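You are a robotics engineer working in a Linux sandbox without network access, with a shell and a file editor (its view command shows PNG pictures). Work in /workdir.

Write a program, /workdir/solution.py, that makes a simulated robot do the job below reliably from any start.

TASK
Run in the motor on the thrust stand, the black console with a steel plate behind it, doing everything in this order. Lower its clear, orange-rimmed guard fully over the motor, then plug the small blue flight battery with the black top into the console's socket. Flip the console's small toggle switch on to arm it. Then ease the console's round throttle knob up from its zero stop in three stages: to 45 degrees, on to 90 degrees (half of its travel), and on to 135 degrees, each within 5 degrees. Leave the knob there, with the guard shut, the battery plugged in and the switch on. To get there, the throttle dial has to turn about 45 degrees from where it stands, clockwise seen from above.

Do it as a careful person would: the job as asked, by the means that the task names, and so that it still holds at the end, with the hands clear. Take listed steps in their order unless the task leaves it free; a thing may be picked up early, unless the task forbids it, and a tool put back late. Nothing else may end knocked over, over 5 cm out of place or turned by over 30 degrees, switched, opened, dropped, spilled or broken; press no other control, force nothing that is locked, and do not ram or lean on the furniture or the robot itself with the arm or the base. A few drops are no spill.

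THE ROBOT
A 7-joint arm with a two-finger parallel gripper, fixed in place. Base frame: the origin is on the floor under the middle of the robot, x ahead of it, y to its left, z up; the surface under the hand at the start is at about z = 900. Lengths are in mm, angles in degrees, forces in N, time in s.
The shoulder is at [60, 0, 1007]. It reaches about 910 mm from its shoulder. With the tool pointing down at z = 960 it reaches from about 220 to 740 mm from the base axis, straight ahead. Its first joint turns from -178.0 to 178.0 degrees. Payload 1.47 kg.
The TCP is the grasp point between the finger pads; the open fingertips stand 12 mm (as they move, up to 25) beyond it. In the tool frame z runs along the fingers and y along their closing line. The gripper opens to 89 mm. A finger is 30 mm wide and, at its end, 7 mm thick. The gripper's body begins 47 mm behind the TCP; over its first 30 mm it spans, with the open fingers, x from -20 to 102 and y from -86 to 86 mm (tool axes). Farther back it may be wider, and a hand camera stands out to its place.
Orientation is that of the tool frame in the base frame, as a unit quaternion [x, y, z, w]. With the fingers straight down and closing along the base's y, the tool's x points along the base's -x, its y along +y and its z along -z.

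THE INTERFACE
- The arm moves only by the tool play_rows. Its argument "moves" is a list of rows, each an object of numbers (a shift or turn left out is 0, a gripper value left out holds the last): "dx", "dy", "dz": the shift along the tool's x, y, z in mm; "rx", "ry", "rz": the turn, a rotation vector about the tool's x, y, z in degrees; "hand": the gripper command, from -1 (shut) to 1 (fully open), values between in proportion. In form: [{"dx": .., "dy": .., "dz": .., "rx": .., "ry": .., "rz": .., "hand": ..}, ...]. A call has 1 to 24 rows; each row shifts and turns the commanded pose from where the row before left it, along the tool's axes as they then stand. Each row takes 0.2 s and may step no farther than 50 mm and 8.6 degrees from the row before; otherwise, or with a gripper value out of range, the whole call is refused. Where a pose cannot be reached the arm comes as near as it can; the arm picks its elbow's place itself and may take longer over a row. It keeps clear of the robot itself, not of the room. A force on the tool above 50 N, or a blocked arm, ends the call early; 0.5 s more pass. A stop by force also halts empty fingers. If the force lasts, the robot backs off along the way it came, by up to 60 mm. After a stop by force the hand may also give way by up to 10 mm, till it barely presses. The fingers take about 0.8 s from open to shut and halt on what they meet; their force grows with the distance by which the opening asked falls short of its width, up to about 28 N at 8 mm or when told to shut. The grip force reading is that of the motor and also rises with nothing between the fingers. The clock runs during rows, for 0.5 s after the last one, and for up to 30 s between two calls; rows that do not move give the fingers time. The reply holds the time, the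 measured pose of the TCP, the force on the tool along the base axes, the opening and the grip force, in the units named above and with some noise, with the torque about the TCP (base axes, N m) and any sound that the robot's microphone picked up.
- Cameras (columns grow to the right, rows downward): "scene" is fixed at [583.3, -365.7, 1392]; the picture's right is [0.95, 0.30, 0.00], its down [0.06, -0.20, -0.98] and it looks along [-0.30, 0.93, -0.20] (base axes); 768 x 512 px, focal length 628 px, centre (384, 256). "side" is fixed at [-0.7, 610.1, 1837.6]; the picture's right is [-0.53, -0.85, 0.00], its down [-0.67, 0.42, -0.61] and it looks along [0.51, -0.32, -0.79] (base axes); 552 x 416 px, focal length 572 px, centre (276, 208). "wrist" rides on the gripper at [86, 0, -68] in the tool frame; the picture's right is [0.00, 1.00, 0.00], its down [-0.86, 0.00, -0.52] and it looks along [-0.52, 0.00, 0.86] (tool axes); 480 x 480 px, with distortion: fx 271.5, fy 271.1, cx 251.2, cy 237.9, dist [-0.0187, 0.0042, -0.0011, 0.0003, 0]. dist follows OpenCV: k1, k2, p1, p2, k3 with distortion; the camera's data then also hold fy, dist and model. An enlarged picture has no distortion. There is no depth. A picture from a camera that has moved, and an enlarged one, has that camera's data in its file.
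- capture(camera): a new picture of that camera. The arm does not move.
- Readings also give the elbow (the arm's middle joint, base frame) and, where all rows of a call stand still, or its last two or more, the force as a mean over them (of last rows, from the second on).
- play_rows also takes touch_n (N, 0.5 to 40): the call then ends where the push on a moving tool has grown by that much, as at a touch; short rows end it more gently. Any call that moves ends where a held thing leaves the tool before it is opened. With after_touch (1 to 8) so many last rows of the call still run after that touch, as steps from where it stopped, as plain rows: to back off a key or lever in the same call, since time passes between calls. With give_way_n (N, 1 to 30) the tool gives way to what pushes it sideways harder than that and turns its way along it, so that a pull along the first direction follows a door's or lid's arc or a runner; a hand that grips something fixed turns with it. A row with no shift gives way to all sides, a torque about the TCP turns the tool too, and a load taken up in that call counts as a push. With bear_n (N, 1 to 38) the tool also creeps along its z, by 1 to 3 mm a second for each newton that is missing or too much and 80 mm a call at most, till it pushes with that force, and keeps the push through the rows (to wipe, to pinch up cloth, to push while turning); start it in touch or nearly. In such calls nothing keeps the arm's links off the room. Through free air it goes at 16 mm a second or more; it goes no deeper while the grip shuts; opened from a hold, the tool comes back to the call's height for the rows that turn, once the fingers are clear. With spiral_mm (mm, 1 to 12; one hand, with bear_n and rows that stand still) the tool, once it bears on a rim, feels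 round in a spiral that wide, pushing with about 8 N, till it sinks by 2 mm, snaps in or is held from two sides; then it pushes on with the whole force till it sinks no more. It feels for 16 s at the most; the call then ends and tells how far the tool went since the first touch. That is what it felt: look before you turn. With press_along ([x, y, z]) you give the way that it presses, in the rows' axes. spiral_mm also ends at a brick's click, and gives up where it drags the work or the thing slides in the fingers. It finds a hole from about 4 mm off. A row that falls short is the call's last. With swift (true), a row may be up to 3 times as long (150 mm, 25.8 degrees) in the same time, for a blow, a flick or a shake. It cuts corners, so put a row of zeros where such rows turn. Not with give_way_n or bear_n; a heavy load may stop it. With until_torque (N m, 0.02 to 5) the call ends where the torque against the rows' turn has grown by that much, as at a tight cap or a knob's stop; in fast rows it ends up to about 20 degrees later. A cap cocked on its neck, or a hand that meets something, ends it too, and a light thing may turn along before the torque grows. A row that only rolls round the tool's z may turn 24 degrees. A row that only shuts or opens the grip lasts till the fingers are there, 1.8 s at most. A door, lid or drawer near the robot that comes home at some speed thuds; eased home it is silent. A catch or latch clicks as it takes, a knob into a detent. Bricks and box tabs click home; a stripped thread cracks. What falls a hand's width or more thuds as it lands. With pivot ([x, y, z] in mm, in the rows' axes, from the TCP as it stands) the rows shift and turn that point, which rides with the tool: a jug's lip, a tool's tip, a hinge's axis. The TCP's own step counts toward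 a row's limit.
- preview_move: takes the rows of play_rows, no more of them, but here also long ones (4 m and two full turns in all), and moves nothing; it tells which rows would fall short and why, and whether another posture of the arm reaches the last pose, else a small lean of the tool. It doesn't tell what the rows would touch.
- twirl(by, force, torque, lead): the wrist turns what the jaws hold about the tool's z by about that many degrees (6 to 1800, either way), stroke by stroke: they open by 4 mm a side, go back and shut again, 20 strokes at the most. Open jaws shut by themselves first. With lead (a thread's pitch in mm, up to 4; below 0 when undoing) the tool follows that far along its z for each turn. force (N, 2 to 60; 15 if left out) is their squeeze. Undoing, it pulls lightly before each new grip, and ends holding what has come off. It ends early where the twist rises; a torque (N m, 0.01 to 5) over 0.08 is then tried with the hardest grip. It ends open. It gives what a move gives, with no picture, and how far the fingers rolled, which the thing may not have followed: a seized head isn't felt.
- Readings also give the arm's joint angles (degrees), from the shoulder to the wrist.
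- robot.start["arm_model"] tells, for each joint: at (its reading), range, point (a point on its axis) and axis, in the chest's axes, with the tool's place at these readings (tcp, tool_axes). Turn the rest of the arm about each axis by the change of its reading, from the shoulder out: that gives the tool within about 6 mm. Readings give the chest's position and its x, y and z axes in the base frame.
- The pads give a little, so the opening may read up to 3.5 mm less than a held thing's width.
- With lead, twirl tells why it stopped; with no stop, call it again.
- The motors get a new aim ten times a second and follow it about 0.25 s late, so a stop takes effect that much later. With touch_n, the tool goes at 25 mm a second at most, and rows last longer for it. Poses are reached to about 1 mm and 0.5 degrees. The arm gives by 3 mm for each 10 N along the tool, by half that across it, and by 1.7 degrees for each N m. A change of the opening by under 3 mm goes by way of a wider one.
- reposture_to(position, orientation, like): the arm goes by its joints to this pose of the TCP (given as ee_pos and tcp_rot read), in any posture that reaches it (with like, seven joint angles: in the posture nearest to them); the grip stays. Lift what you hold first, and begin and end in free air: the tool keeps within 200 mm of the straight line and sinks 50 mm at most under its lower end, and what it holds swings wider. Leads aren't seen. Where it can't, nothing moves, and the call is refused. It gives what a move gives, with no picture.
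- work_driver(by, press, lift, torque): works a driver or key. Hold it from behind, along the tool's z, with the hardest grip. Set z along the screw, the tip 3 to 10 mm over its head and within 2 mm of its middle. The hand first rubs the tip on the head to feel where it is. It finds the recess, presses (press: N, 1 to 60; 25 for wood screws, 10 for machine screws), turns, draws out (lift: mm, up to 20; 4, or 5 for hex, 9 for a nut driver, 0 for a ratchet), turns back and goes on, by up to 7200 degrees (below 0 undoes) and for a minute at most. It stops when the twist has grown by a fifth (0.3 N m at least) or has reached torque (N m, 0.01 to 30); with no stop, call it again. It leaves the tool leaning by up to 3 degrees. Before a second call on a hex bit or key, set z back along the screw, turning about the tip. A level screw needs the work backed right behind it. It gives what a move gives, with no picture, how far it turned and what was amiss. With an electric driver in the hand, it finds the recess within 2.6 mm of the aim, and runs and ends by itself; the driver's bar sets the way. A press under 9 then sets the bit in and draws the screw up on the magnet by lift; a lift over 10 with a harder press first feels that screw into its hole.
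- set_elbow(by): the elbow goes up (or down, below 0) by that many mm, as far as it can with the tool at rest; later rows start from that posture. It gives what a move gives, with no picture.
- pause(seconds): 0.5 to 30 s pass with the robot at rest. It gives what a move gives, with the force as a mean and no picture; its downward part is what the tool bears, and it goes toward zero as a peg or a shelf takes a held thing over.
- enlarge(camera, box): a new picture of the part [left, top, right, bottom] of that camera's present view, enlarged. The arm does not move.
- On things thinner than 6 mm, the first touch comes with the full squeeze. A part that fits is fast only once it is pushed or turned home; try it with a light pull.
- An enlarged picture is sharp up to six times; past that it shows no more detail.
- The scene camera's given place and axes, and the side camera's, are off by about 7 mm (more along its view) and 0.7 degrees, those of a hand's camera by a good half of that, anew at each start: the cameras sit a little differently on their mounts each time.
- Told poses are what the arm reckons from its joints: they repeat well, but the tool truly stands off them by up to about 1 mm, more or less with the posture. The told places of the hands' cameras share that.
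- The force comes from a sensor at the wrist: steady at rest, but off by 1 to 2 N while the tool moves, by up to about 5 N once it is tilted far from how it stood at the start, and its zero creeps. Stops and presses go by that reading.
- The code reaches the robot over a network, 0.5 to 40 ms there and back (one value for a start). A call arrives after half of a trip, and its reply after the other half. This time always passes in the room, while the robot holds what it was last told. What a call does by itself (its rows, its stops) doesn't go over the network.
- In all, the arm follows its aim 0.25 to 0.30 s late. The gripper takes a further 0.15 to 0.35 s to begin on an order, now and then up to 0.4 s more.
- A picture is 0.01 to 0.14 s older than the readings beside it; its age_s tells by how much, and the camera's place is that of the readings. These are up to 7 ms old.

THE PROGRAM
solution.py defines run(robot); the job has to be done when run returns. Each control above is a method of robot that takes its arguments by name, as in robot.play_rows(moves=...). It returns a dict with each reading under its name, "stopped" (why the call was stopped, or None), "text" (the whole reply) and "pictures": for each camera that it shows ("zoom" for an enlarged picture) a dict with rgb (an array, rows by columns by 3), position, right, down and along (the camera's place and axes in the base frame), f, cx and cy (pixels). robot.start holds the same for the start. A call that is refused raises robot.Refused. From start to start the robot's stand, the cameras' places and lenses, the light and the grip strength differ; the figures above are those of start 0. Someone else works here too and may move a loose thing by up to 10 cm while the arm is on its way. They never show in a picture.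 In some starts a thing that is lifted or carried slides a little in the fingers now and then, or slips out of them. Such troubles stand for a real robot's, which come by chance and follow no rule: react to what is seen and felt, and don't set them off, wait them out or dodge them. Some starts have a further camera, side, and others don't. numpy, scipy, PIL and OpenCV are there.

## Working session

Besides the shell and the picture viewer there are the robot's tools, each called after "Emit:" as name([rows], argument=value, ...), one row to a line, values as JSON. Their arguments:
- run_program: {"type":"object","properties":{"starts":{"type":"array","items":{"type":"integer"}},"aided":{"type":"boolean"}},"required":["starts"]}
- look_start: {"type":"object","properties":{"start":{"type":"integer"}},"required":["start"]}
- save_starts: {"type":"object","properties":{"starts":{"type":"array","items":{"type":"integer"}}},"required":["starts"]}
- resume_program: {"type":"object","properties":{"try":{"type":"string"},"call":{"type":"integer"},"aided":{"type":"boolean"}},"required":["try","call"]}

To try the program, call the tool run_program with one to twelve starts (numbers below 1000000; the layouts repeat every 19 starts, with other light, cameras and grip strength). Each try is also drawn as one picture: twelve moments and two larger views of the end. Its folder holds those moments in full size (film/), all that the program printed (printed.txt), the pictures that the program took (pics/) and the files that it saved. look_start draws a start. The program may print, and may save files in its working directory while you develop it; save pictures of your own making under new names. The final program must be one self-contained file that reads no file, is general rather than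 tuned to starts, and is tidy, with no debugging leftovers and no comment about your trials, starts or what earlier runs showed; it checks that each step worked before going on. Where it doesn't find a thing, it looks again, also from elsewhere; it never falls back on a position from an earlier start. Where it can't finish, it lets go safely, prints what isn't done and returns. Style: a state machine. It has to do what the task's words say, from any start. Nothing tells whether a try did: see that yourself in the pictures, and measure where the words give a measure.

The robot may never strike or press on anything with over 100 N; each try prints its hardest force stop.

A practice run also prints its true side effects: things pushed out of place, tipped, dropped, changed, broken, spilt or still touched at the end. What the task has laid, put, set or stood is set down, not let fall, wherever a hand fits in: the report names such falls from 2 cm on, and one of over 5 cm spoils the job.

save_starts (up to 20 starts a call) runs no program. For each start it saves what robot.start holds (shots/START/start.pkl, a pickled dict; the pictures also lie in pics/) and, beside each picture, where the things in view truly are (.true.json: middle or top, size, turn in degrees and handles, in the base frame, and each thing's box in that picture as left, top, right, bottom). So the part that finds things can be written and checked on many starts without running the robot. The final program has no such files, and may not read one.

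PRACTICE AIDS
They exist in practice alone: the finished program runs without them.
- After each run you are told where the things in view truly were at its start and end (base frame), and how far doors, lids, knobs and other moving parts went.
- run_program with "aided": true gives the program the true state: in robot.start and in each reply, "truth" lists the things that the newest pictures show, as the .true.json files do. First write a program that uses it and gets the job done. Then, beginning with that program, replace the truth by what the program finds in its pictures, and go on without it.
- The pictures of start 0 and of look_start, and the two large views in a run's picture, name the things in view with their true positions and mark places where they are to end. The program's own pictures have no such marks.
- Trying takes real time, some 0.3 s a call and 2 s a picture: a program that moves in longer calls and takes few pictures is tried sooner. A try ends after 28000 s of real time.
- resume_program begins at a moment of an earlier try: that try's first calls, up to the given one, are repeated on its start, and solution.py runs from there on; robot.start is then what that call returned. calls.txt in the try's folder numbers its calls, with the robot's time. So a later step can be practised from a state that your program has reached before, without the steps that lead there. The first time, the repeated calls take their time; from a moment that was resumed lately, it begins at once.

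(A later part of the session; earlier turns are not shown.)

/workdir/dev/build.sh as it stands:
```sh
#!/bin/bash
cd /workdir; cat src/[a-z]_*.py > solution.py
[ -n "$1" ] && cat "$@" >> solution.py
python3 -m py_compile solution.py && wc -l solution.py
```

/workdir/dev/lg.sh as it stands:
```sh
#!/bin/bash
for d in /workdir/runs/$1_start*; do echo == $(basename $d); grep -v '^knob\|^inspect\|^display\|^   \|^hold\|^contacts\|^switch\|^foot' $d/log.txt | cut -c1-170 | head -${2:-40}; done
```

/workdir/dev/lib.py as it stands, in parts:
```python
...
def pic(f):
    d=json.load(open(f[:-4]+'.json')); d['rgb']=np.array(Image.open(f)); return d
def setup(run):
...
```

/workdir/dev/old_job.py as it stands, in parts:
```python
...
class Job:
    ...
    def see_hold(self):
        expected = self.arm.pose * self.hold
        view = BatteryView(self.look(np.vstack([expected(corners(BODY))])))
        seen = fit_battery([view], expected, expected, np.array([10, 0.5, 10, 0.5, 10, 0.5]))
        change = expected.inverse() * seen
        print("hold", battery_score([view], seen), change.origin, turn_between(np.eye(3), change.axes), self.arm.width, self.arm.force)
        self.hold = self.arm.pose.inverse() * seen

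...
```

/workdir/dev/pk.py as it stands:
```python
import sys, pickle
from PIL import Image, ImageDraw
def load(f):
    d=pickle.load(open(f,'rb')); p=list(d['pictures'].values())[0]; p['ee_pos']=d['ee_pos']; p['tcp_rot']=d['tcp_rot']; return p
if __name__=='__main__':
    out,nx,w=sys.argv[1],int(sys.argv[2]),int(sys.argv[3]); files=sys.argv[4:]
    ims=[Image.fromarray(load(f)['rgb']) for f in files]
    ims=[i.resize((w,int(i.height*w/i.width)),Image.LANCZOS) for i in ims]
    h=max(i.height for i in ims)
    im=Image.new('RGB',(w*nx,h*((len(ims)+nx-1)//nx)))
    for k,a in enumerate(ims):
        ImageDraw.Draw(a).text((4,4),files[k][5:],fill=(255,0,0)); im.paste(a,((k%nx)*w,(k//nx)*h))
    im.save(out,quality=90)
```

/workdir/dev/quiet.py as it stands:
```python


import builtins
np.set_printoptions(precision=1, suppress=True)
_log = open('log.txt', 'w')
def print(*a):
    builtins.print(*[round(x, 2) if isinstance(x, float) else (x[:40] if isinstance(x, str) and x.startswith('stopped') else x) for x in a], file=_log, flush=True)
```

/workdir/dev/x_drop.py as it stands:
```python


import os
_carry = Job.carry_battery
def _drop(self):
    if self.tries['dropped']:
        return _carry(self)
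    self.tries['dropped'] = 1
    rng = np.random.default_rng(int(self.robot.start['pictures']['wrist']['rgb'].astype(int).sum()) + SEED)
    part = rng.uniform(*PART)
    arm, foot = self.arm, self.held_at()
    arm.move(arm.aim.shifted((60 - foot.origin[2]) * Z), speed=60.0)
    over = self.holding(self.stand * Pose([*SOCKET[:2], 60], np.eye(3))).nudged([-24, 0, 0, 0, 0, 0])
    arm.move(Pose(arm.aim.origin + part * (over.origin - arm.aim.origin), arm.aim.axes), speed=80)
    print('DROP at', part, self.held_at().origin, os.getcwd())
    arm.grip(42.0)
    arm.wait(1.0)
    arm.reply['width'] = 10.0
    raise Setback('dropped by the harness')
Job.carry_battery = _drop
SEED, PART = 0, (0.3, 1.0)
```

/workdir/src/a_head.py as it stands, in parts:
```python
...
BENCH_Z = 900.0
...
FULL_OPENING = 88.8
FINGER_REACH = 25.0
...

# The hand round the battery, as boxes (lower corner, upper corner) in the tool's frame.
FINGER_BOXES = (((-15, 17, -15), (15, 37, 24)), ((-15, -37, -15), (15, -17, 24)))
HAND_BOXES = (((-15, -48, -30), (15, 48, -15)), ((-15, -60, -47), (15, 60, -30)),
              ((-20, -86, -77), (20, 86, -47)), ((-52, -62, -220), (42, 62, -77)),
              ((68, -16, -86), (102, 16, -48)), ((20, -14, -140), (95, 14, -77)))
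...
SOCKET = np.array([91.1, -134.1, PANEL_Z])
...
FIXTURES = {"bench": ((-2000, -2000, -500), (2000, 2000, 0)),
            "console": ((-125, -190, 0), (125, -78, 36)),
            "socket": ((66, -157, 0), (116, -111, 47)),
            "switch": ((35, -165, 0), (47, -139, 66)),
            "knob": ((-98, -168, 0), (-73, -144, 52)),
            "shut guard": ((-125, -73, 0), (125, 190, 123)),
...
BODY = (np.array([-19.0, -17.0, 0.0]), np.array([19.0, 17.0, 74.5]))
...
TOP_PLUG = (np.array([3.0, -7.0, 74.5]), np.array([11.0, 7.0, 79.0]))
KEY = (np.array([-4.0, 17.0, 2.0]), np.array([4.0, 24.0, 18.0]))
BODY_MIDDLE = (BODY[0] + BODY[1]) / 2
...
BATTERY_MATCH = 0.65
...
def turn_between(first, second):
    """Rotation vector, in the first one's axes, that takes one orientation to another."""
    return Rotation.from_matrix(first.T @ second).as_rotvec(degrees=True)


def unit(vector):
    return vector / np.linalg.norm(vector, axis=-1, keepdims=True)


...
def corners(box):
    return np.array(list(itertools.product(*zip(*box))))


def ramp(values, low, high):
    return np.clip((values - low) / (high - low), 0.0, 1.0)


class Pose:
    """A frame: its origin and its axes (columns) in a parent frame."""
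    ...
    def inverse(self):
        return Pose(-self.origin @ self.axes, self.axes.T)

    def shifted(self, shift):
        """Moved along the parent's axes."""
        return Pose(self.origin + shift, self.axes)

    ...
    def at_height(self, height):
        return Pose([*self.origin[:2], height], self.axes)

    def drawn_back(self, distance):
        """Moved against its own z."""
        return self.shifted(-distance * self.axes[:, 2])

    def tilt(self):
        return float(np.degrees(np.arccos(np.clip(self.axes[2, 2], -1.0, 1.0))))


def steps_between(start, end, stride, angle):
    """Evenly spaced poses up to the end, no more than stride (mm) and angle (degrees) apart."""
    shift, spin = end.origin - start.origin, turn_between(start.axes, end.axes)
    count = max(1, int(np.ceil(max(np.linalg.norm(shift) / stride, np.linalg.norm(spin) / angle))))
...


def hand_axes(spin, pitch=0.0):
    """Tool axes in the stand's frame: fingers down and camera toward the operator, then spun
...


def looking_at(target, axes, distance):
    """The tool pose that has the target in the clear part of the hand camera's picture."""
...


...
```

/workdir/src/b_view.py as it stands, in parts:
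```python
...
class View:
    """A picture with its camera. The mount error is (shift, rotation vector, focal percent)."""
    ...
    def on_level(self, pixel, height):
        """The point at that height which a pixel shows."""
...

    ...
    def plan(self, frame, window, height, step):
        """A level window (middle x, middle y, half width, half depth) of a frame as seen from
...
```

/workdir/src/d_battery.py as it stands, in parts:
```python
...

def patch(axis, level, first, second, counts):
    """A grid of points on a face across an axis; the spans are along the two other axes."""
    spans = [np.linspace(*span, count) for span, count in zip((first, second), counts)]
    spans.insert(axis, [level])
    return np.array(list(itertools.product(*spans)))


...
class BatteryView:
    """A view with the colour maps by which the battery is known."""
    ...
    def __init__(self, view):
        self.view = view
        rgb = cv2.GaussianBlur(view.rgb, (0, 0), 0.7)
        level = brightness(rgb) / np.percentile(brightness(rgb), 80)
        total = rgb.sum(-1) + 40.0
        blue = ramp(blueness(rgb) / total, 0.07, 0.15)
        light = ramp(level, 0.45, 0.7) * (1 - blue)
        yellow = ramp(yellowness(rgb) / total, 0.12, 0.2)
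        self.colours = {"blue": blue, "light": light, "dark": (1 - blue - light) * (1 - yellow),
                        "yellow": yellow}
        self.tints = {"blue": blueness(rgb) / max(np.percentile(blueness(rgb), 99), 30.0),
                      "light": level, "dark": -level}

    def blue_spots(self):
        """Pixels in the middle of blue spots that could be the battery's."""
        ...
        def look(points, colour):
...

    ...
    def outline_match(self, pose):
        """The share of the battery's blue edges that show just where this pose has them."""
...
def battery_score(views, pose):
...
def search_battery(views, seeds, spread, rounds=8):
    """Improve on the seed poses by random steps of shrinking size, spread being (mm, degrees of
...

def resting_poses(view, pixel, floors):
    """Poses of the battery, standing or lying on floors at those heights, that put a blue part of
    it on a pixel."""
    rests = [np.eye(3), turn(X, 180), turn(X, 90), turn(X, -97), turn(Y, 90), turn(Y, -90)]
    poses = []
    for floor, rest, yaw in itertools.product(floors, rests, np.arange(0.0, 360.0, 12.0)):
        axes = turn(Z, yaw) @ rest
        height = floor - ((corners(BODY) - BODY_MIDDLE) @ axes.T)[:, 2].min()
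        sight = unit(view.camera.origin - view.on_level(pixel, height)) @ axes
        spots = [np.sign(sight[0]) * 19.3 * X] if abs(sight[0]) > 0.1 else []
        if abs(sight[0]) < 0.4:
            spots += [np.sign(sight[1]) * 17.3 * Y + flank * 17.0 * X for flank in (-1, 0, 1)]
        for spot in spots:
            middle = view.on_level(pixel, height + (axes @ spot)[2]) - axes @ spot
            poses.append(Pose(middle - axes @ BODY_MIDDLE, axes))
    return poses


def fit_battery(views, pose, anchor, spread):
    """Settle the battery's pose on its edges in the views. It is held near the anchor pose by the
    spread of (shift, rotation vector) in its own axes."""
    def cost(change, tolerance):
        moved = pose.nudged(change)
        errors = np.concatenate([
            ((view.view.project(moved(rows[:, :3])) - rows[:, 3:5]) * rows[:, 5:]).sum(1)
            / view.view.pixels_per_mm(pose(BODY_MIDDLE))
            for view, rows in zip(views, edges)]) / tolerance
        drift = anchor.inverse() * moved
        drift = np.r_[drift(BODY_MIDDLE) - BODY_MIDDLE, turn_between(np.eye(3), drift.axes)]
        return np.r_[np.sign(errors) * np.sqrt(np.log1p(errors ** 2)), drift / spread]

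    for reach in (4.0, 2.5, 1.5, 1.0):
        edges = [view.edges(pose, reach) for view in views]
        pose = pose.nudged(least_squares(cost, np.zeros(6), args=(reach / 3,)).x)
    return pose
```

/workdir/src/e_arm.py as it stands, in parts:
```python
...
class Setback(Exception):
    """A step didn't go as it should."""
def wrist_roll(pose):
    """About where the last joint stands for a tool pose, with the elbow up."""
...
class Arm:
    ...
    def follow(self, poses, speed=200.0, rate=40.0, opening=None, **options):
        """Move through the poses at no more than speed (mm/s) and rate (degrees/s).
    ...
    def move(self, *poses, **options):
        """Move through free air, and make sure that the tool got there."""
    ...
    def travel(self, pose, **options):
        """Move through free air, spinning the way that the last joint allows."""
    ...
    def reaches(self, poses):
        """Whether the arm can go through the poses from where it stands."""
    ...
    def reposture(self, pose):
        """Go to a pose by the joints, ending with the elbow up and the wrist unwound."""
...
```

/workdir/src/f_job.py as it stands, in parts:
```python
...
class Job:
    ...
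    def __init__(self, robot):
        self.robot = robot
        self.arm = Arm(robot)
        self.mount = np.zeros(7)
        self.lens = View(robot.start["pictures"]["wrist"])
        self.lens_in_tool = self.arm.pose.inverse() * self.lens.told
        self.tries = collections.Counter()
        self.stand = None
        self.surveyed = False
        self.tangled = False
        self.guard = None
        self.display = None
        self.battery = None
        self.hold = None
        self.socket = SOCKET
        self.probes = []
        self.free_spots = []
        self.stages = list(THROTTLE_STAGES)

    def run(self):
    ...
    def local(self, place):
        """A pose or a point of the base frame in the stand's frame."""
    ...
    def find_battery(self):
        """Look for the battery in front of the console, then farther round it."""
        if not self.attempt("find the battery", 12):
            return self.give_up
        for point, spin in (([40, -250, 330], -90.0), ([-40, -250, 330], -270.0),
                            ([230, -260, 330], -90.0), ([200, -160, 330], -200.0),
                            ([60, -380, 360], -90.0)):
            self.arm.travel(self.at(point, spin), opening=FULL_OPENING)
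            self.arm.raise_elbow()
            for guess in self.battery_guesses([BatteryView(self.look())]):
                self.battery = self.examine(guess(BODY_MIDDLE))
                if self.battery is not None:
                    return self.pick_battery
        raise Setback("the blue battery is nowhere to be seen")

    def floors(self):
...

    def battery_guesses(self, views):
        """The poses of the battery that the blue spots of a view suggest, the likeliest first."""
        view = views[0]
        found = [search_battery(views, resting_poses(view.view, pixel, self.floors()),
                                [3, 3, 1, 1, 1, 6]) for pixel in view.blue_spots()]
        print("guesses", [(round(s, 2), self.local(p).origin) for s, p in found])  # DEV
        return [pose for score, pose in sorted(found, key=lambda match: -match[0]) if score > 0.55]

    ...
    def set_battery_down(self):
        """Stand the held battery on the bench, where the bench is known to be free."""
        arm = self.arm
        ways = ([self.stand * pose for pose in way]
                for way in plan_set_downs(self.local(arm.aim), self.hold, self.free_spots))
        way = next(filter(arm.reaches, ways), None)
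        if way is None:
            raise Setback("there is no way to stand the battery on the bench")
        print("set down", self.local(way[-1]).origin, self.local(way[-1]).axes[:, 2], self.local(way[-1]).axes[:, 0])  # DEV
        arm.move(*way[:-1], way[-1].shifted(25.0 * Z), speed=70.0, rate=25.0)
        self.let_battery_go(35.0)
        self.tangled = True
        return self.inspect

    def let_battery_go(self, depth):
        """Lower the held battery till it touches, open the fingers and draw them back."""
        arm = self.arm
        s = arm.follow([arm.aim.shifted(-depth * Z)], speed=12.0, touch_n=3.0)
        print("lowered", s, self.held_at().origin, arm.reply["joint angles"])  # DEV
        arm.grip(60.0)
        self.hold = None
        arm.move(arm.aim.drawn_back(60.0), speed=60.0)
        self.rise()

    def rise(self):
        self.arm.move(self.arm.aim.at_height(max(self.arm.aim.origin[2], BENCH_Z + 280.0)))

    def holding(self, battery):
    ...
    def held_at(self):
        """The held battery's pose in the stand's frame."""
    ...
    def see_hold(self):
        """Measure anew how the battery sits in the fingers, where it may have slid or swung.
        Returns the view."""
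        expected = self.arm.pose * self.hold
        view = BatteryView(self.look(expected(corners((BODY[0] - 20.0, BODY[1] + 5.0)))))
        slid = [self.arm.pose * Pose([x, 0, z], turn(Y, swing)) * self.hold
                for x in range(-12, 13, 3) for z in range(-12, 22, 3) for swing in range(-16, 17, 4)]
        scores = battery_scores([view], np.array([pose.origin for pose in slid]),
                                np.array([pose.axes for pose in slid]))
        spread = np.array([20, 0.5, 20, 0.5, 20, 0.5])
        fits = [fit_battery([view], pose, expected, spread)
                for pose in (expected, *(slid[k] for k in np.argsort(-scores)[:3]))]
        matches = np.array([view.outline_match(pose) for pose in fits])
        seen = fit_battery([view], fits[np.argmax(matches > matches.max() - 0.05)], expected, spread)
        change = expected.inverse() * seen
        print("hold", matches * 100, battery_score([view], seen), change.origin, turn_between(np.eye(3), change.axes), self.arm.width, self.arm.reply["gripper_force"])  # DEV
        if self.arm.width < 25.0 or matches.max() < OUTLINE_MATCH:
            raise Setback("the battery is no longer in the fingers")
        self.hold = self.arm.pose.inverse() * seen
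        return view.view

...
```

View /workdir/v/a.png

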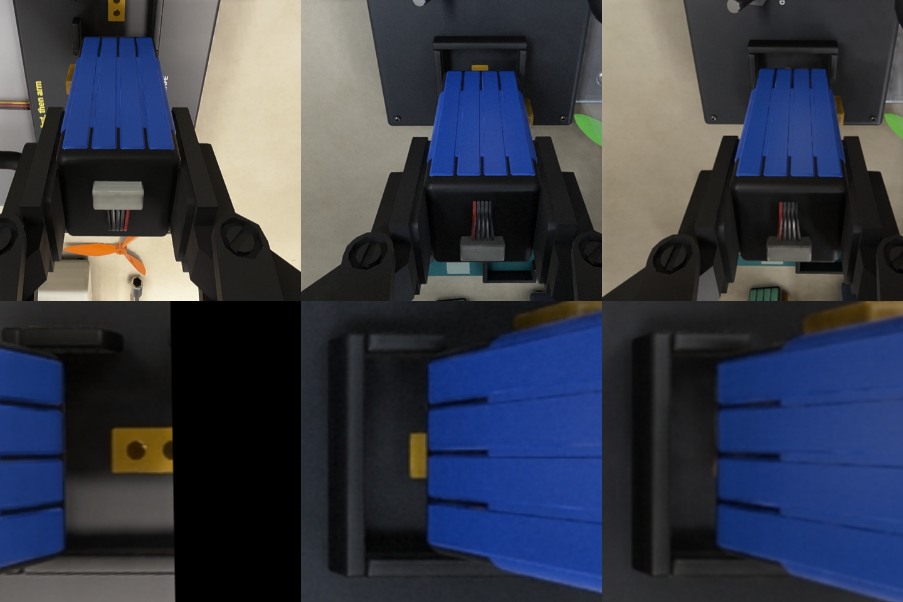

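```bash
cd /workdir && cat > src/d_grasp.py <<'E'
# ---------------------------------------------------------------- planning grasps

# The tool's poses are in the battery's frame: `approach` before the squeeze and `grip` after it.
# They differ where the fingers come in askew to keep off the stand.
Grasp = collections.namedtuple("Grasp", "kind approach grip width opening")


def fill(boxes, step):
    """A grid of points through some boxes."""
    return np.array([point for box in boxes for point in itertools.product(
        *(np.linspace(low, high, 2 + int((high - low) / step)) for low, high in zip(*box)))])


HAND_POINTS = fill(HAND_BOXES, 12.0)
BATTERY_POINTS = fill([BODY, KEY], 12.0)


def finger_points(grasp):
    """The room that the fingers sweep as they shut, on an arc that takes them forward."""
    reach = 12.0 + (FINGER_REACH - 12.0) * np.sqrt(1.0 - (grasp.width / FULL_OPENING) ** 2)
    finger = fill([((-15, grasp.width / 2, -15), (15, grasp.opening / 2 + 8, reach))], 8.0)
    return np.vstack([finger, finger * [1, -1, 1]])


def clearance(points):
    """How far points in the stand's frame keep off the bench and the stand."""
    return min(np.linalg.norm(points - np.clip(points, *box), axis=1).min()
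               for box in FIXTURES.values())


def grips():
    """Ways to hold the battery, as (kind, merit, grip). A straight grip serves to plug it in, a
    leaning one to stand it up, and the others to move it to where there is room for that."""
    for spin in (0, -90, -180, -270):
        if spin % 180:
            yield "straight", 200.0 + (spin == -90), Pose(70.0 * Z, hand_axes(spin))
        for lean, depth in itertools.product((-60, -45, -30, 30, 45, 60), (20, 27)):
            grip = Pose(50.0 * Z, hand_axes(spin) @ turn(Y, lean)).drawn_back(depth)
            if grip(HAND_POINTS)[:, 2].min() > 10.0:
                yield "leaning", 100.0 - 0.2 * abs(lean) - 0.5 * depth, grip
        for roll, depth in itertools.product((0, 90, 180, 270), (8, 14, 22)):
            grip = Pose(39.0 * Z, hand_axes(spin) @ turn(Y, 90) @ turn(Z, roll)).drawn_back(depth)
            yield ("lengthwise", -depth, grip) if roll % 180 else ("across", 30.0 - depth, grip)


def plan_grasps(battery):
    """The grasps that fit the battery at a pose in the stand's frame, the best first."""
    outline = np.vstack([corners(BODY), corners(TOP_PLUG)])
    plans = []
    for (kind, merit, grip), skew in itertools.product(grips(), (0, -15, 15, -28, 28)):
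        approach = Pose([0, 0, 0], turn(Z, skew)) * grip
        tool = battery * approach
        slant = 180.0 - tool.tilt()
        if slant > 56.0 or (skew and kind in ("straight", "lengthwise")):
            continue
        opening = np.ptp(outline @ approach.axes[:, 1]) + (26.0 if kind == "straight" else 12.0)
        grasp = Grasp(kind, approach, grip, np.ptp(outline @ grip.axes[:, 1]),
                      min(opening, FULL_OPENING))
        way = [tool, tool.drawn_back(20.0), tool.drawn_back(45.0)]
        room = min(clearance(pose(HAND_POINTS)) for pose in way)
        if room > 3.0 and min(clearance(pose(finger_points(grasp))) for pose in way) > 1.5:
            plans.append((merit + 0.6 * min(room, 45.0) - 0.2 * slant - 0.5 * abs(skew), grasp))
    return [grasp for _, grasp in sorted(plans, key=lambda plan: -plan[0])]


def plan_set_downs(tool, hold, spots):
    """The ways, in the stand's frame, to put the held battery on the bench at one of the spots,
    the best first: upright, else with its top toward the operator. Each is a list of tool poses
    that ends with the battery on the bench."""
    carried = np.vstack([HAND_POINTS, hold(BATTERY_POINTS)])
    lifted = tool.at_height(max(tool.origin[2] + 30.0, 135.0))
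    plans = []
    for spot, rest, yaw in itertools.product(spots, FLAT_RESTS, np.arange(0.0, 360.0, 30.0)):
        axes = turn(Z, yaw) @ rest
        battery = Pose([*spot[:2], middle_height(axes)] - axes @ BODY_MIDDLE, axes)
        down = battery * hold.inverse()
        if down.tilt() < 115.0 or clearance(battery.shifted(20.0 * Z)(BATTERY_POINTS)) < 15.0:
            continue
        over = down.at_height(lifted.origin[2])
        way = [lifted, Pose(over.origin, lifted.axes), over, down]
        swept = [pose for leg in zip(way[:2], way[1:3]) for pose in steps_between(*leg, 40.0, 20.0)]
        room = min(*(clearance(pose(carried)) for pose in swept),
                   *(clearance(pose(HAND_POINTS)) for pose in (down, down.drawn_back(60.0))))
        if room > 4.0:
            merit = 200.0 * axes[2, 2] - 60.0 * axes[1, 2] + 30.0 * down.axes[1, 2]
            angle = np.linalg.norm(turn_between(tool.axes, down.axes))
            plans.append((merit + 0.5 * min(room, 45.0) - 0.1 * angle, way))
    return [way for _, way in sorted(plans, key=lambda plan: -plan[0])]


E
python3 - <<'E'
p='/workdir/src/a_head.py'; s=open(p).read()
s=s.replace('''# The hand round the battery, as boxes (lower corner, upper corner) in the tool's frame.
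FINGER_BOXES = (((-15, 17, -15), (15, 37, 24)), ((-15, -37, -15), (15, -17, 24)))
''','''# The hand behind the fingers, as boxes (lower corner, upper corner) in the tool's frame.
''')
open(p,'w').write(s)

p='/workdir/src/d_battery.py'; s=open(p).read()
s=s.replace("ramp(level, 0.45, 0.7)","ramp(level, 0.35, 0.58)")
a=s.index('def resting_poses'); b=s.index('def fit_battery')
s=s[:a]+'''def middle_height(axes):
    """How high the battery's middle is when it rests on a floor in that orientation."""
    return -((corners(BODY) - BODY_MIDDLE) @ axes[2]).min()


def resting_poses(view, pixel, floors, rests):
    """Poses of the battery, resting on floors at those heights, that put a blue part of it on a
    pixel."""
    poses = []
    for floor, rest, yaw in itertools.product(floors, rests, np.arange(0.0, 360.0, 12.0)):
        axes = turn(Z, yaw) @ rest
        height = floor + middle_height(axes)
        sight = unit(view.camera.origin - view.on_level(pixel, height)) @ axes
        spots = [np.sign(sight[0]) * 19.3 * X] if abs(sight[0]) > 0.1 else []
        if abs(sight[0]) < 0.4:
            spots += [np.sign(sight[1]) * 17.3 * Y + flank * 17.0 * X for flank in (-1, 0, 1)]
        for spot in spots:
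            middle = view.on_level(pixel, height + (axes @ spot)[2]) - axes @ spot
            poses.append(Pose(middle - axes @ BODY_MIDDLE, axes))
    return poses


'''+s[b:]
s=s.replace('''def patch(axis''','''FLAT_RESTS = [np.eye(3), turn(X, 90), turn(X, -97), turn(Y, 90), turn(Y, -90)]
ALL_RESTS = FLAT_RESTS + [turn(axis, angle) for axis in (X, Y)
                          for angle in (-115, -68, -45, -22, 22, 45, 68, 115, 180)]


def patch(axis''',1)
s+='''def locate_battery(views, floors, rests):
    """The pose that best explains some close views, with its score. The battery is nearly the same
    when turned end over end or about its length, so those poses are tried too."""
    seeds = [pose for view in views[-2:] for pixel in view.blue_spots()[:2]
             for pose in resting_poses(view.view, pixel, floors, rests)]
    if not seeds:
        return 0.0, None
    _, found = search_battery(views, seeds, [4, 4, 4, 4, 4, 6])
    found = fit_battery(views, found, found, np.full(6, 20.0))
    twins = [found * Pose(BODY_MIDDLE - flip @ BODY_MIDDLE, flip)
             for flip in (turn(axis, 180) for axis in (X, Y, Z))]
    poses = [found] + [fit_battery(views, twin, twin, np.full(6, 20.0)) for twin in twins]
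    return max(((battery_score(views, pose), pose) for pose in poses), key=lambda match: match[0])


'''
open(p,'w').write(s)

p='/workdir/src/f_job.py'; s=open(p).read()
a=s.index('    def battery_guesses'); b=s.index('    def let_battery_go')
s=s[:a]+'''    def battery_guesses(self, view):
        """The places where the blue spots of a view suggest the battery, the likeliest first.
        Far from the console it takes a better likeness."""
        guesses = []
        for pixel in view.blue_spots():
            seeds = resting_poses(view.view, pixel, self.floors(), FLAT_RESTS)
            score, pose = search_battery([view], seeds, [3, 3, 1, 1, 1, 6])
            distance = np.linalg.norm(self.local(pose).origin - SOCKET)
            guesses.append((score - np.interp(distance, (250, 500), (0.4, 0.8)), pose(BODY_MIDDLE)))
        print("guesses", [(round(s, 2), self.local(p)) for s, p in guesses])  # DEV
        return [middle for merit, middle in sorted(guesses, key=lambda guess: -guess[0]) if merit > 0]

    def examine(self, middle):
        """Look at a place from two sides, and from two more unless the battery plainly stands
        upright there. Returns its pose, or None if it isn't there."""
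        views = []
        for spins, rests in (((-150.0, -90.0), FLAT_RESTS), ((-220.0, -300.0), ALL_RESTS)):
            for spin in spins:
                self.arm.travel(looking_at(middle, self.stand.axes @ hand_axes(spin), 240.0))
                views.append(BatteryView(self.look(corners((middle - 50.0, middle + 50.0)))))
            score, pose = locate_battery(views, self.floors(), rests)
            print("battery", score, pose and self.local(pose).origin, pose and self.local(pose).axes[:, 2], pose and self.local(pose).axes[:, 1])  # DEV
            if pose is None or (score > BATTERY_MATCH + 0.1 and pose.tilt() < 3.0):
                break
        return pose if score > BATTERY_MATCH else None

    def choose_grasp(self):
        """Bring the hand over the battery for the best grasp that the arm can make. A kind of
        grasp that has come to nothing gives way to the others."""
        arm = self.arm
        grasps = sorted(plan_grasps(self.local(self.battery)),
                        key=lambda grasp: self.balked[grasp.kind] * (grasp.kind != "straight"))
        for kind, group in itertools.groupby(grasps, lambda grasp: grasp.kind):
            for grasp in itertools.islice(group, 5):
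                tool = self.battery * grasp.approach
                if kind != "leaning" and tool.tilt() > 160.0:
                    if abs(wrist_roll(tool)) < 165.0:
                        arm.travel(tool.drawn_back(140.0), opening=grasp.opening)
                        return grasp
                    continue
                high = self.stand.origin[2] + 300.0
                arm.move(arm.aim.at_height(high), opening=grasp.opening)
                try:
                    arm.reposture(tool.drawn_back(45.0).at_height(high))
                except self.robot.Refused:
                    continue
                if arm.reaches([tool.drawn_back(45.0), tool, tool.shifted(120.0 * Z)]):
                    return grasp
        raise Setback("the battery lies where the hand can't take it")

    def pick_battery(self):
        """Take the battery, after a last look from close by."""
        arm, grasp = self.arm, self.choose_grasp()
        print("grasp", grasp.kind, grasp.approach.origin, (self.local(self.battery) * grasp.approach).axes[:, 2], grasp.opening, arm.reply["joint angles"])  # DEV
        arm.move((self.battery * grasp.approach).drawn_back(45.0), speed=120.0)
        view = BatteryView(self.look(self.battery(corners(BODY))))
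        vertical = abs(self.battery.axes[2]) > 0.7
        spread = np.where(np.r_[vertical, ~vertical], 0.3, 20.0)
        battery = fit_battery([view], self.battery, self.battery, spread)
        print("foot", battery_score([view], battery), view.outline_match(battery), self.local(battery).origin)  # DEV
        if max(battery_score([view], battery), view.outline_match(battery)) < BATTERY_MATCH:
            raise Setback("the battery is no longer where it was")
        self.balked[grasp.kind] += 1
        tool = battery * grasp.approach
        arm.move(tool.drawn_back(45.0), tool, speed=25.0, touch_n=5.0)
        if abs(arm.grip(0.0) - grasp.width) > 6.0:
            raise Setback("the fingers missed the battery")
        self.balked.clear()
        self.hold = grasp.grip.inverse()
        if battery.tilt() < 3.0 and self.local(battery).origin[2] < 8.0:
            self.free_spots.append(self.local(battery).origin)
        return self.carry_battery if grasp.kind == "straight" else self.set_battery_down

    def set_battery_down(self):
        """Put the held battery on the bench, where the bench is known to be free."""
        arm = self.arm
        spots = self.free_spots[:2] or [self.held_at()(BODY_MIDDLE)]
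        ways = ([self.stand * pose for pose in way]
                for way in plan_set_downs(self.local(arm.aim), self.hold, spots))
        way = next(filter(arm.reaches, ways), None)
        if way is None:
            raise Setback("there is no way to put the battery on the bench")
        print("set down", self.local(way[-1]).origin, self.local(way[-1]).axes[:, 2], self.local(way[-1] * self.hold).axes[:, 2])  # DEV
        arm.move(*way[:-1], way[-1].shifted(25.0 * Z), speed=70.0, rate=25.0)
        self.let_battery_go(35.0)
        self.tangled = True
        return self.inspect

'''+s[b:]
s=s.replace('''            for guess in self.battery_guesses([BatteryView(self.look())]):
                self.battery = self.examine(guess(BODY_MIDDLE))
''','''            for guess in self.battery_guesses(BatteryView(self.look())):
                self.battery = self.examine(guess)
''')
s=s.replace('''        arm.grip(60.0)
        self.hold = None
        arm.move(arm.aim.drawn_back(60.0), speed=60.0)
        self.rise()

    def rise(self):
        self.arm.move(self.arm.aim.at_height(max(self.arm.aim.origin[2], BENCH_Z + 280.0)))
''','''        self.withdraw()

    def withdraw(self):
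        """Open the fingers a little, draw them back and lift the hand, as far as the arm goes."""
        arm = self.arm
        arm.grip(min(arm.width + 14.0, FULL_OPENING))
        self.hold, self.tangled = None, True
        arm.follow([arm.aim.drawn_back(60.0)], speed=60.0)
        arm.follow([arm.aim.at_height(max(arm.aim.origin[2], BENCH_Z + 280.0))])
''')
s=s.replace('''        self.let_battery_go(35.0)
        self.tangled = True
''','''        self.let_battery_go(35.0)
''')
s=s.replace('''            self.hold = None
            arm.grip(min(arm.width + 16.0, FULL_OPENING))
            arm.move(arm.pose.drawn_back(60.0), speed=60.0)
            self.rise()
        self.tangled = True
''','''            self.withdraw()
''')
s=s.replace('''        self.free_spots = []
''','''        self.free_spots = []
        self.balked = collections.Counter()
''')
s=s.replace('''        view = BatteryView(self.look(expected(corners((BODY[0] - 20.0, BODY[1] + 5.0)))))
''','''        view = BatteryView(self.look(np.vstack([
            expected(corners((BODY[0] - 20.0, BODY[1] + 5.0))),
            self.stand(SOCKET + [[-14.0, 0.0, 0.0], [14.0, 0.0, 0.0]])])))
''')
open(p,'w').write(s)
E
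cat > dev/t_plan.py <<'E'
exec(open('dev/lib.py').read())
np.set_printoptions(precision=1,suppress=True)
def rest(x,y,floor,R,yaw):
    A=turn(Z,yaw)@R; h=floor+middle_height(A); return Pose(np.array([x,y,h])-A@BODY_MIDDLE,A)
for name,b in (('home',rest(169,-230,0,np.eye(3),0)),('socket',rest(91,-134,36,np.eye(3),0)),('real',rest(167,-147,0,turn(Y,90),64)),('keydown',rest(169,-230,0,turn(X,-97),180)),
   ('lying',rest(97,-285,0,turn(X,-97),0)),('lying by console',rest(60,-212,0,turn(Y,90),0)),('lying right',rest(175,-140,0,turn(Y,90),10)),('lying right2',rest(146,-140,0,turn(Y,90),90)),('on console',rest(-10,-135,36,turn(Y,90),0)),('leaning',rest(150,-140,0,turn(Y,-45),0))):
    t=time.time(); P=plan_grasps(b); t1=time.time()-t
    if not P: print(name,'none'); continue
    g=P[0]; tool=b*g.approach
    t=time.time(); W=plan_set_downs(tool,g.grip.inverse(),[[169,-230]]); 
    print(name,dict(collections.Counter(g.kind for g in P)),round(t1,2),g.kind,'z',tool.axes[:,2],'x',tool.axes[:,0],'open',round(g.opening),'|',len(W),round(time.time()-t,2),W and W[0][-1].axes[:,2],W and (W[0][-1]*g.grip.inverse()).axes[:,2])
E
python3 dev/t_plan.py
python3 - <<'E'
exec(open('/workdir/dev/lib.py').read())
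for run,ns in (('runs/018_start1',('071','074')),('runs/018_start6',('074','077')),('runs/018_start0',('074','077')),('runs/018_start0',('045','047')),('runs/015_start3',('083','085'))):
    st,m,fs=setup(run)
    ns=[f for f in fs if 'zoom' in f and os.path.basename(f)[:3]>=ns[0]][:2]
    views=[BatteryView(View(pic(f),m)) for f in ns]
    for R in (FLAT_RESTS,ALL_RESTS):
        t=time.time(); s,p=locate_battery(views,st.origin[2]+np.array([0,36]),R); q=st.inverse()*p
        print(run,round(s,2),q.origin,q.axes[:,2],q.axes[:,1],round(time.time()-t,1),[round(battery_score(views,p*Pose(BODY_MIDDLE-turn(a,180)@BODY_MIDDLE,turn(a,180))),2) for a in (X,Y,Z)])
E
```

```text
home {'straight': 2, 'leaning': 152} 0.36 straight z [ 0.  0. -1.] x [-1. -0.  0.] open 60 | 12 0.06 [ 0.  0. -1.] [0. 0. 1.]
socket {'straight': 2, 'leaning': 87} 0.32 straight z [ 0.  0. -1.] x [-1. -0.  0.] open 60 | 12 0.08 [ 0.  0. -1.] [0. 0. 1.]
real {'leaning': 2, 'across': 4, 'lengthwise': 6} 0.13 leaning z [-0.5 -0.6 -0.7] x [-0.1 -0.7  0.7] open 55 | 18 0.17 [ 0.   0.7 -0.7] [0. 0. 1.]
keydown {'leaning': 6, 'across': 10, 'lengthwise': 6} 0.13 leaning z [ 0.   0.8 -0.6] x [0.  0.6 0.8] open 50 | 18 0.14 [ 0.   0.7 -0.7] [0. 0. 1.]
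lying {'across': 10, 'lengthwise': 6} 0.12 across z [-0.  -0.1 -1. ] x [ 0.  -1.   0.1] open 50 | 12 0.07 [ 0.   0.1 -1. ] [-0.  -1.  -0.1]
lying by console {'lengthwise': 6} 0.12 lengthwise z [ 0.  0. -1.] x [ 0. -1. -0.] open 89 | 12 0.07 [ 0. -0. -1.] [-0. -1.  0.]
lying right {'leaning': 8, 'across': 8} 0.15 leaning z [-0.7 -0.1 -0.7] x [-0.7 -0.1  0.7] open 46 | 18 0.17 [ 0.   0.7 -0.7] [0. 0. 1.]
lying right2 none
on console {'across': 2} 0.13 across z [-0.   0.3 -1. ] x [1. 0. 0.] open 55 | 12 0.09 [ 0. -0. -1.] [-0. -1.  0.]
leaning {'leaning': 13, 'across': 18, 'lengthwise': 2} 0.26 leaning z [-0.2  0.2 -0.9] x [-1.   0.1  0.3] open 55 | 18 0.15 [ 0.   0.9 -0.5] [ 0. -0.  1.]
runs/018_start1 0.78 [ 150.93 -180.4    19.51] [ 0.43  0.9  -0.02] [ 0.9  -0.43  0.01] 1.0 [0.59, 0.69, 0.65]
runs/018_start1 0.78 [ 150.91 -180.37   19.54] [ 0.43  0.9  -0.02] [ 0.9  -0.43  0.01] 1.5 [0.59, 0.69, 0.65]
runs/018_start6 0.84 [ 128.96 -140.64   20.6 ] [ 1.   -0.02 -0.03] [0.02 1.   0.02] 1.0 [0.59, 0.53, 0.74]
runs/018_start6 0.84 [ 128.96 -140.63   20.61] [ 1.   -0.02 -0.03] [0.02 1.   0.02] 1.6 [0.59, 0.53, 0.74]
runs/018_start0 0.94 [ 149.52 -213.17   21.15] [ 0.03 -1.   -0.09] [ 0.02 -0.09  1.  ] 1.1 [0.63, 0.45, 0.79]
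runs/018_start0 0.94 [ 149.51 -213.19   21.15] [ 0.03 -1.   -0.09] [ 0.02 -0.09  1.  ] 1.6 [0.63, 0.45, 0.79]
runs/018_start0 0.9 [ 169.48 -230.02   -0.87] [0. 0. 1.] [ 0.  1. -0.] 0.9 [0.8, 0.73, 0.37]
runs/018_start0 0.9 [ 169.48 -230.02   -0.87] [0. 0. 1.] [ 0.  1. -0.] 1.5 [0.8, 0.73, 0.37]
runs/015_start3 0.94 [  92.42 -133.26   35.57] [ 0. -0.  1.] [0. 1. 0.] 1.0 [0.83, 0.75, 0.48]
runs/015_start3 0.94 [  92.42 -133.26   35.57] [ 0. -0.  1.] [0. 1. 0.] 1.5 [0.83, 0.75, 0.48]
```

```bash
cd /workdir && python3 - <<'E'
p='/workdir/src/d_grasp.py'; s=open(p).read()
s=s.replace('''        if slant > 56.0 or (skew and kind in ("straight", "lengthwise")):
            continue
''','''        if slant > 56.0 or (skew and kind == "straight"):
            continue
        if kind == "lengthwise":
            grip = approach
''')
open(p,'w').write(s)
E
python3 dev/t_plan.py | grep right2; sed -i 's/^SEED, PART = .*/SEED, PART = 1, (0.35, 0.95)/' dev/x_drop.py; dev/build.sh dev/quiet.py dev/x_drop.py
```

```text
lying right2 {'lengthwise': 12} 0.17 lengthwise z [-0.5  0.  -0.9] x [-0.9 -0.   0.5] open 89 | 12 0.15 [ 0.4  0.2 -0.9] [ 0.5 -0.9  0. ]
1384 solution.py
```

Emit:
run_program(starts=[1,7,8,9], aided=true)

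```text
start 1: the program ran to its end; ended at 379 s after 259 calls; force stops 0; side effects: none; picture: runs/019_start1/film.png
truly, at the start (base frame, mm): propeller guard middle [687.0, -518.0, 1110.0], turned to 60.0 degrees (shut 0.0, open 100.0); thrust stand middle [629.0, -459.0, 923.0], turned -135.0 degrees; throttle dial middle [578.0, -288.0, 944.0], turned to 0.0 degrees (shut 0.0, open 180.0)
truly, at the end (base frame, mm): propeller guard middle [663.0, -494.0, 985.0], turned to -0.0 degrees (shut 0.0, open 100.0); thrust stand middle [629.0, -459.0, 923.0], turned -135.0 degrees; arming switch middle [495.0, -384.0, 951.0], turned to 40.0 degrees (shut 0.0, open 40.0); throttle dial middle [579.0, -288.0, 944.0], turned to 135.2 degrees (shut 0.0, open 180.0); flight battery middle [471.0, -431.0, 976.0], turned -135.0 degrees; propeller nut middle [665.0, -495.0, 971.0], turned -122.0 degrees; small anticlockwise propeller middle [686.0, -218.0, 904.0], turned -45.0 degrees; thrust stand motor middle [665.0, -495.0, 954.0], turned to 26652.8 degrees (shut 0.0, open 360.0); cell tester button middle [310.0, -522.0, 923.0], slid to -0.0 (shut 0.0, open 2.0)
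truly, parts that move: propeller guard turns from 0 (shut) to 100 (open) degrees: 60 at the start, -0 to 60 on the way, -0 at the end; throttle dial turns from 0 (shut) to 180 (open) degrees: 0 at the start, 0 to 135.2 on the way, 135.2 at the end; arming switch turns from 0 (shut) to 40 (open) degrees: -0 at the start, -0 to 40 on the way, 40 at the end; thrust stand motor turns from 0 (shut) to 360 (open) degrees: -0 at the start, -0 to 26652.8 on the way, 26652.8 at the end; ultrasonic bath start button slides from 0 (shut) to 2 (open) mm: -0 at the start, -0 to -0 on the way, -0 at the end; cell tester button slides from 0 (shut) to 2 (open) mm: -0 at the start, -0 to -0 on the way, -0 at the end; ultrasonic bath lid turns from 0 (shut) to 100 (open) degrees: -0 at the start, -0 to -0 on the way, -0 at the end; charger mode dial turns from 0 (shut) to 120 (open) degrees: 0 at the start, 0 to 0 on the way, 0 at the end

start 7: the program ran to its end; ended at 411 s after 276 calls; force stops 0; side effects: pack tipped; picture: runs/019_start7/film.png
truly, at the start (base frame, mm): propeller guard middle [687.0, -518.0, 1110.0], turned to 60.0 degrees (shut 0.0, open 100.0); thrust stand middle [629.0, -459.0, 923.0], turned -135.0 degrees; arming switch middle [488.0, -378.0, 951.0], turned to -0.0 degrees (shut 0.0, open 40.0); throttle dial middle [578.0, -288.0, 944.0], turned to 0.0 degrees (shut 0.0, open 180.0)
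truly, at the end (base frame, mm): propeller guard middle [663.0, -494.0, 985.0], turned to -0.0 degrees (shut 0.0, open 100.0); thrust stand middle [629.0, -459.0, 923.0], turned -135.0 degrees; arming switch middle [488.0, -378.0, 951.0], turned to -0.0 degrees (shut 0.0, open 40.0); throttle dial middle [578.0, -288.0, 944.0], turned to 0.0 degrees (shut 0.0, open 180.0); flight battery middle [374.0, -496.0, 931.0], turned -133.0 degrees; propeller nut middle [665.0, -495.0, 971.0], turned -135.0 degrees; small anticlockwise propeller middle [686.0, -218.0, 904.0], turned -45.0 degrees; thrust stand motor middle [665.0, -495.0, 954.0], turned to -0.0 degrees (shut 0.0, open 360.0); cell tester button middle [306.0, -524.0, 923.0], slid to -0.0 (shut 0.0, open 2.0); ultrasonic bath start button middle [760.0, -208.0, 941.0], slid to -0.0 (shut 0.0, open 2.0)
truly, parts that move: propeller guard turns from 0 (shut) to 100 (open) degrees: 60 at the start, -0 to 60 on the way, -0 at the end; arming switch turns from 0 (shut) to 40 (open) degrees: -0 at the start, -0 to -0 on the way, -0 at the end; throttle dial turns from 0 (shut) to 180 (open) degrees: 0 at the start, 0 to 0 on the way, 0 at the end; thrust stand motor turns from 0 (shut) to 360 (open) degrees: -0 at the start, -0 to -0 on the way, -0 at the end; ultrasonic bath start button slides from 0 (shut) to 2 (open) mm: -0 at the start, -0 to -0 on the way, -0 at the end; cell tester button slides from 0 (shut) to 2 (open) mm: -0 at the start, -0 to -0 on the way, -0 at the end; ultrasonic bath lid turns from 0 (shut) to 100 (open) degrees: -0 at the start, -0 to -0 on the way, -0 at the end; charger mode dial turns from 0 (shut) to 120 (open) degrees: 0 at the start, 0 to 0 on the way, 0 at the end

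start 8: the program ran to its end; ended at 242 s after 168 calls; force stops 0; side effects: none; picture: runs/019_start8/film.png
truly, at the start (base frame, mm): propeller guard middle [652.0, -482.0, 1110.0], turned to 60.0 degrees (shut 0.0, open 100.0); thrust stand middle [593.0, -423.0, 923.0], turned -135.0 degrees; arming switch middle [453.0, -343.0, 951.0], turned to -0.0 degrees (shut 0.0, open 40.0); throttle dial middle [543.0, -253.0, 944.0], turned to 0.0 degrees (shut 0.0, open 180.0)
truly, at the end (base frame, mm): propeller guard middle [628.0, -458.0, 985.0], turned to -0.0 degrees (shut 0.0, open 100.0); thrust stand middle [593.0, -423.0, 923.0], turned -135.0 degrees; arming switch middle [459.0, -349.0, 951.0], turned to 40.0 degrees (shut 0.0, open 40.0); throttle dial middle [543.0, -253.0, 944.0], turned to 134.6 degrees (shut 0.0, open 180.0); flight battery middle [436.0, -397.0, 976.0], turned -135.0 degrees; propeller nut middle [629.0, -459.0, 971.0], turned -176.0 degrees; small anticlockwise propeller middle [651.0, -183.0, 904.0], turned -45.0 degrees; thrust stand motor middle [629.0, -459.0, 954.0], turned to 25159.2 degrees (shut 0.0, open 360.0); cell tester button middle [269.0, -495.0, 923.0], slid to -0.0 (shut 0.0, open 2.0)
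truly, parts that move: propeller guard turns from 0 (shut) to 100 (open) degrees: 60 at the start, -0 to 60 on the way, -0 at the end; arming switch turns from 0 (shut) to 40 (open) degrees: -0 at the start, -0 to 40 on the way, 40 at the end; throttle dial turns from 0 (shut) to 180 (open) degrees: 0 at the start, 0 to 134.6 on the way, 134.6 at the end; thrust stand motor turns from 0 (shut) to 360 (open) degrees: -0 at the start, -0 to 25159.2 on the way, 25159.2 at the end; ultrasonic bath start button slides from 0 (shut) to 2 (open) mm: -0 at the start, -0 to -0 on the way, -0 at the end; cell tester button slides from 0 (shut) to 2 (open) mm: -0 at the start, -0 to -0 on the way, -0 at the end; ultrasonic bath lid turns from 0 (shut) to 100 (open) degrees: -0 at the start, -0 to -0 on the way, -0 at the end; charger mode dial turns from 0 (shut) to 120 (open) degrees: 0 at the start, 0 to 0 on the way, 0 at the end

start 9: the program ran to its end; ended at 253 s after 168 calls; force stops 0; side effects: none; picture: runs/019_start9/film.png
truly, at the start (base frame, mm): propeller guard middle [553.0, 582.0, 1110.0], turned to 60.0 degrees (shut 0.0, open 100.0); thrust stand middle [494.0, 523.0, 923.0], turned -45.0 degrees; arming switch middle [413.0, 382.0, 951.0], turned to -0.0 degrees (shut 0.0, open 40.0); throttle dial middle [324.0, 472.0, 944.0], turned to 0.0 degrees (shut 0.0, open 180.0)
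truly, at the end (base frame, mm): propeller guard middle [529.0, 557.0, 985.0], turned to -0.0 degrees (shut 0.0, open 100.0); thrust stand middle [494.0, 523.0, 923.0], turned -45.0 degrees; arming switch middle [419.0, 389.0, 951.0], turned to 40.0 degrees (shut 0.0, open 40.0); throttle dial middle [324.0, 473.0, 944.0], turned to 135.0 degrees (shut 0.0, open 180.0); flight battery middle [467.0, 365.0, 976.0], turned -45.0 degrees; propeller nut middle [530.0, 559.0, 971.0], turned 104.0 degrees; small anticlockwise propeller middle [253.0, 580.0, 904.0], turned 45.0 degrees; thrust stand motor middle [530.0, 559.0, 954.0], turned to 27148.7 degrees (shut 0.0, open 360.0); cell tester button middle [557.0, 203.0, 923.0], slid to -0.0 (shut 0.0, open 2.0); ultrasonic bath start button middle [244.0, 654.0, 941.0], slid to -0.0 (shut 0.0, open 2.0)
truly, parts that move: propeller guard turns from 0 (shut) to 100 (open) degrees: 60 at the start, -0 to 60 on the way, -0 at the end; arming switch turns from 0 (shut) to 40 (open) degrees: -0 at the start, -0 to 40 on the way, 40 at the end; throttle dial turns from 0 (shut) to 180 (open) degrees: 0 at the start, 0 to 135 on the way, 135 at the end; thrust stand motor turns from 0 (shut) to 360 (open) degrees: -0 at the start, -0 to 27148.7 on the way, 27148.7 at the end; ultrasonic bath start button slides from 0 (shut) to 2 (open) mm: -0 at the start, -0 to -0 on the way, -0 at the end; cell tester button slides from 0 (shut) to 2 (open) mm: -0 at the start, -0 to -0 on the way, -0 at the end; ultrasonic bath lid turns from 0 (shut) to 100 (open) degrees: -0 at the start, -0 to -0 on the way, -0 at the end; battery tin lid turns from 0 (shut) to 105 (open) degrees: -0 at the start, -0 to -0 on the way, -0 at the end
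```

```bash
cd /workdir && dev/lg.sh 019 30 | grep -v '^guesses'
```

```text
== 019_start1
battery 0.89 [ 169.4 -229.6   -0.9] [ 0. -0.  1.] [-0.  1.  0.]
grasp straight [ 0.  0. 70.] [-0.  0. -1.] 60.0 [-36.0, 6.9, -21.6, 85.4, 2.7, 88.4, -102.4]
DROP at 0.45 [ 144.6 -185.5   59.3] /workdir/runs/019_start1
_drop: dropped by the harness
back off [ 145.  -185.7  129.4] 10.0  77.4
battery 0.82 [ 193.5 -202.    20. ] [ 0.7 -0.7 -0. ] [ 0.7  0.7 -0. ]
battery 0.81 [ 193.5 -201.8   19.6] [ 0.7 -0.7 -0. ] [ 0.7  0.7 -0. ]
grasp leaning [-14.1  -0.   64.1] [-0.5  0.5 -0.7] 46.0 [-45.7, -4.8, -39.4, 95.2, 42.8, 85.4, -87.7]
set down [ 169.  -243.5   64.1] [-0.   0.7 -0.7] [ 0. -0.  1.]
lowered stopped in row 13: the force on the tool [ 168.9 -228.8   -0.8] [-3.5, -19.7, -62.8, 148.9, -48.7, -1.6, -157.8]
find_battery: the arm fell short of a pose
back off [ 217.7 -220.8  330. ] 88.4  160.3
find_battery: the arm fell short of a pose
back off [ 218.  -221.8  329.4] 88.4  185.7
find_battery: the arm fell short of a pose
back off [ 218.6 -222.   327.9] 88.4  210.8
== 019_start7
battery 0.89 [ 169. -232.   -2.] [0. 0. 1.] [ 0.  1. -0.]
grasp straight [ 0.  0. 70.] [-0. -0. -1.] 60.0 [-56.0, 6.5, 0.2, 86.0, 0.3, 87.9, -100.7]
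DROP at 0.57 [ 138.1 -177.3   59.8] /workdir/runs/019_start7
_drop: dropped by the harness
back off [ 138.4 -176.5  129.9] 10.0  76.6
battery 0.7 [ 175.1 -180.9   22. ] [0.8 0.5 0.2] [-0.5  0.8 -0.2]
battery 0.84 [ 176.5 -180.3   19.2] [0.8 0.6 0.3] [-0.5  0.8 -0.2]
pick_battery: the arm fell short of a pose
back off [ 184.7 -168.2  281.1] 46.0  107.4
battery 0.7 [ 175.1 -181.    21.6] [0.8 0.5 0.2] [-0.5  0.8 -0.2]
battery 0.77 [ 176.4 -180.5   19.9] [0.8 0.6 0.3] [-0.5  0.8 -0.2]
pick_battery: the arm fell short of a pose
back off [ 182.2 -168.3  281.4] 46.0  136.5
battery 0.69 [ 175.7 -181.6   22.7] [0.8 0.5 0.2] [-0.5  0.8 -0.2]
battery 0.74 [ 177.1 -180.1   21.9] [0.8 0.6 0.3] [-0.5  0.8 -0.2]
pick_battery: the arm fell short of a pose
back off [ 185.  -168.6  280.9] 46.0  166.2
battery 0.7 [ 176.7 -182.2   21.4] [0.8 0.5 0.1] [-0.5  0.8 -0.2]
battery 0.75 [ 177.1 -180.1   22.6] [0.8 0.5 0.3] [-0.5  0.8 -0.2]
pick_battery: the arm fell short of a pose
back off [ 182.7 -168.1  281.8] 46.0  195.7
battery 0.68 [ 173.5 -182.1   25.4] [0.8 0.5 0.1] [-0.5  0.8 -0.2]
battery 0.76 [ 176.6 -180.4   20.2] [0.8 0.6 0.3] [-0.5  0.8 -0.2]
pick_battery: the arm fell short of a pose
== 019_start8
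battery 0.87 [ 169.1 -228.8   -0.7] [0. 0. 1.] [ 0.  1. -0.]
grasp straight [ 0.  0. 70.] [-0. -0. -1.] 60.0 [-46.7, -3.3, -10.1, 96.9, -0.1, 86.7, -101.5]
DROP at 0.38 [ 148.2 -192.7   60.4] /workdir/runs/019_start8
_drop: dropped by the harness
back off [ 148.7 -193.1  130. ] 10.0  72.7
battery 0.76 [ 173.3 -204.4   20. ] [ 0.9 -0.3 -0. ] [0.3 0.9 0. ]
battery 0.71 [ 173.2 -204.6   19.6] [ 0.9 -0.3 -0. ] [0.3 0.9 0. ]
grasp leaning [-14.1  -0.   64.1] [-0.7  0.3 -0.7] 46.0 [-75.5, 11.2, -17.5, 74.5, 46.5, 112.1, -107.7]
set down [ 169.2 -243.    64.1] [-0.   0.7 -0.7] [-0.  0.  1.]
lowered stopped in row 13: the force on the tool [ 168.9 -229.2    1. ] [-19.1, -29.5, -52.2, 157.1, -56.5, 1.7, -155.2]
battery 0.89 [ 169.2 -227.9   -0.3] [ 0. -0.  1.] [-1. -0.  0.]
grasp straight [ 0.  0. 70.] [-0.  0. -1.] 60.0 [-22.2, -4.8, -32.7, 97.8, -2.6, 85.9, -9.3]
pull True stopped in row 4: the force on the tool  [-0.9  1.  -0.3] [-0.6  0.3 -3.3]
seated 0.76 [-0.5  0.9  0.6]
Done: guard shut, battery plugged in, switch on, throttle run up.
== 019_start9
battery 0.9 [ 169.5 -229.4   -0.3] [0. 0. 1.] [ 0.  1. -0.]
grasp straight [ 0.  0. 70.] [-0. -0. -1.] 60.0 [27.8, -2.8, 3.5, 96.5, 0.2, 86.3, -103.6]
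DROP at 0.61 [ 136.2 -171.3   60.3] /workdir/runs/019_start9
_drop: dropped by the harness
back off [ 136.  -171.4  130. ] 10.0  75.8
battery 0.83 [ 142.8 -187.    19.5] [ 1.  -0.1 -0. ] [ 0.1  1.  -0. ]
battery 0.8 [ 142.6 -186.7   19.9] [ 1.  -0.1 -0. ] [0.1 1.  0. ]
grasp leaning [-14.1  -0.   64.1] [-0.7  0.1 -0.7] 46.0 [-7.9, 29.8, 23.2, 49.8, 34.4, 117.9, -100.7]
set down [ 169.1 -243.8   64.1] [-0.   0.7 -0.7] [-0.  0.  1.]
lowered stopped in row 14: the force on the tool [ 169.2 -228.7   -0.6] [75.8, -31.0, -58.7, 155.2, -58.9, 3.8, -155.5]
battery 0.9 [ 169.3 -226.3   -0.3] [-0. -0.  1.] [-1.  0. -0.]
grasp straight [ 0.  0. 70.] [ 0.  0. -1.] 60.0 [50.6, -2.5, -18.4, 96.1, -0.7, 86.2, -12.2]
pull True stopped in row 5: the force on the tool  [ 0.3  0.6 -0.3] [ 0.1  0.  -3. ]
seated 0.82 [0.3 0.6 0.2]
Done: guard shut, battery plugged in, switch on, throttle run up.
```

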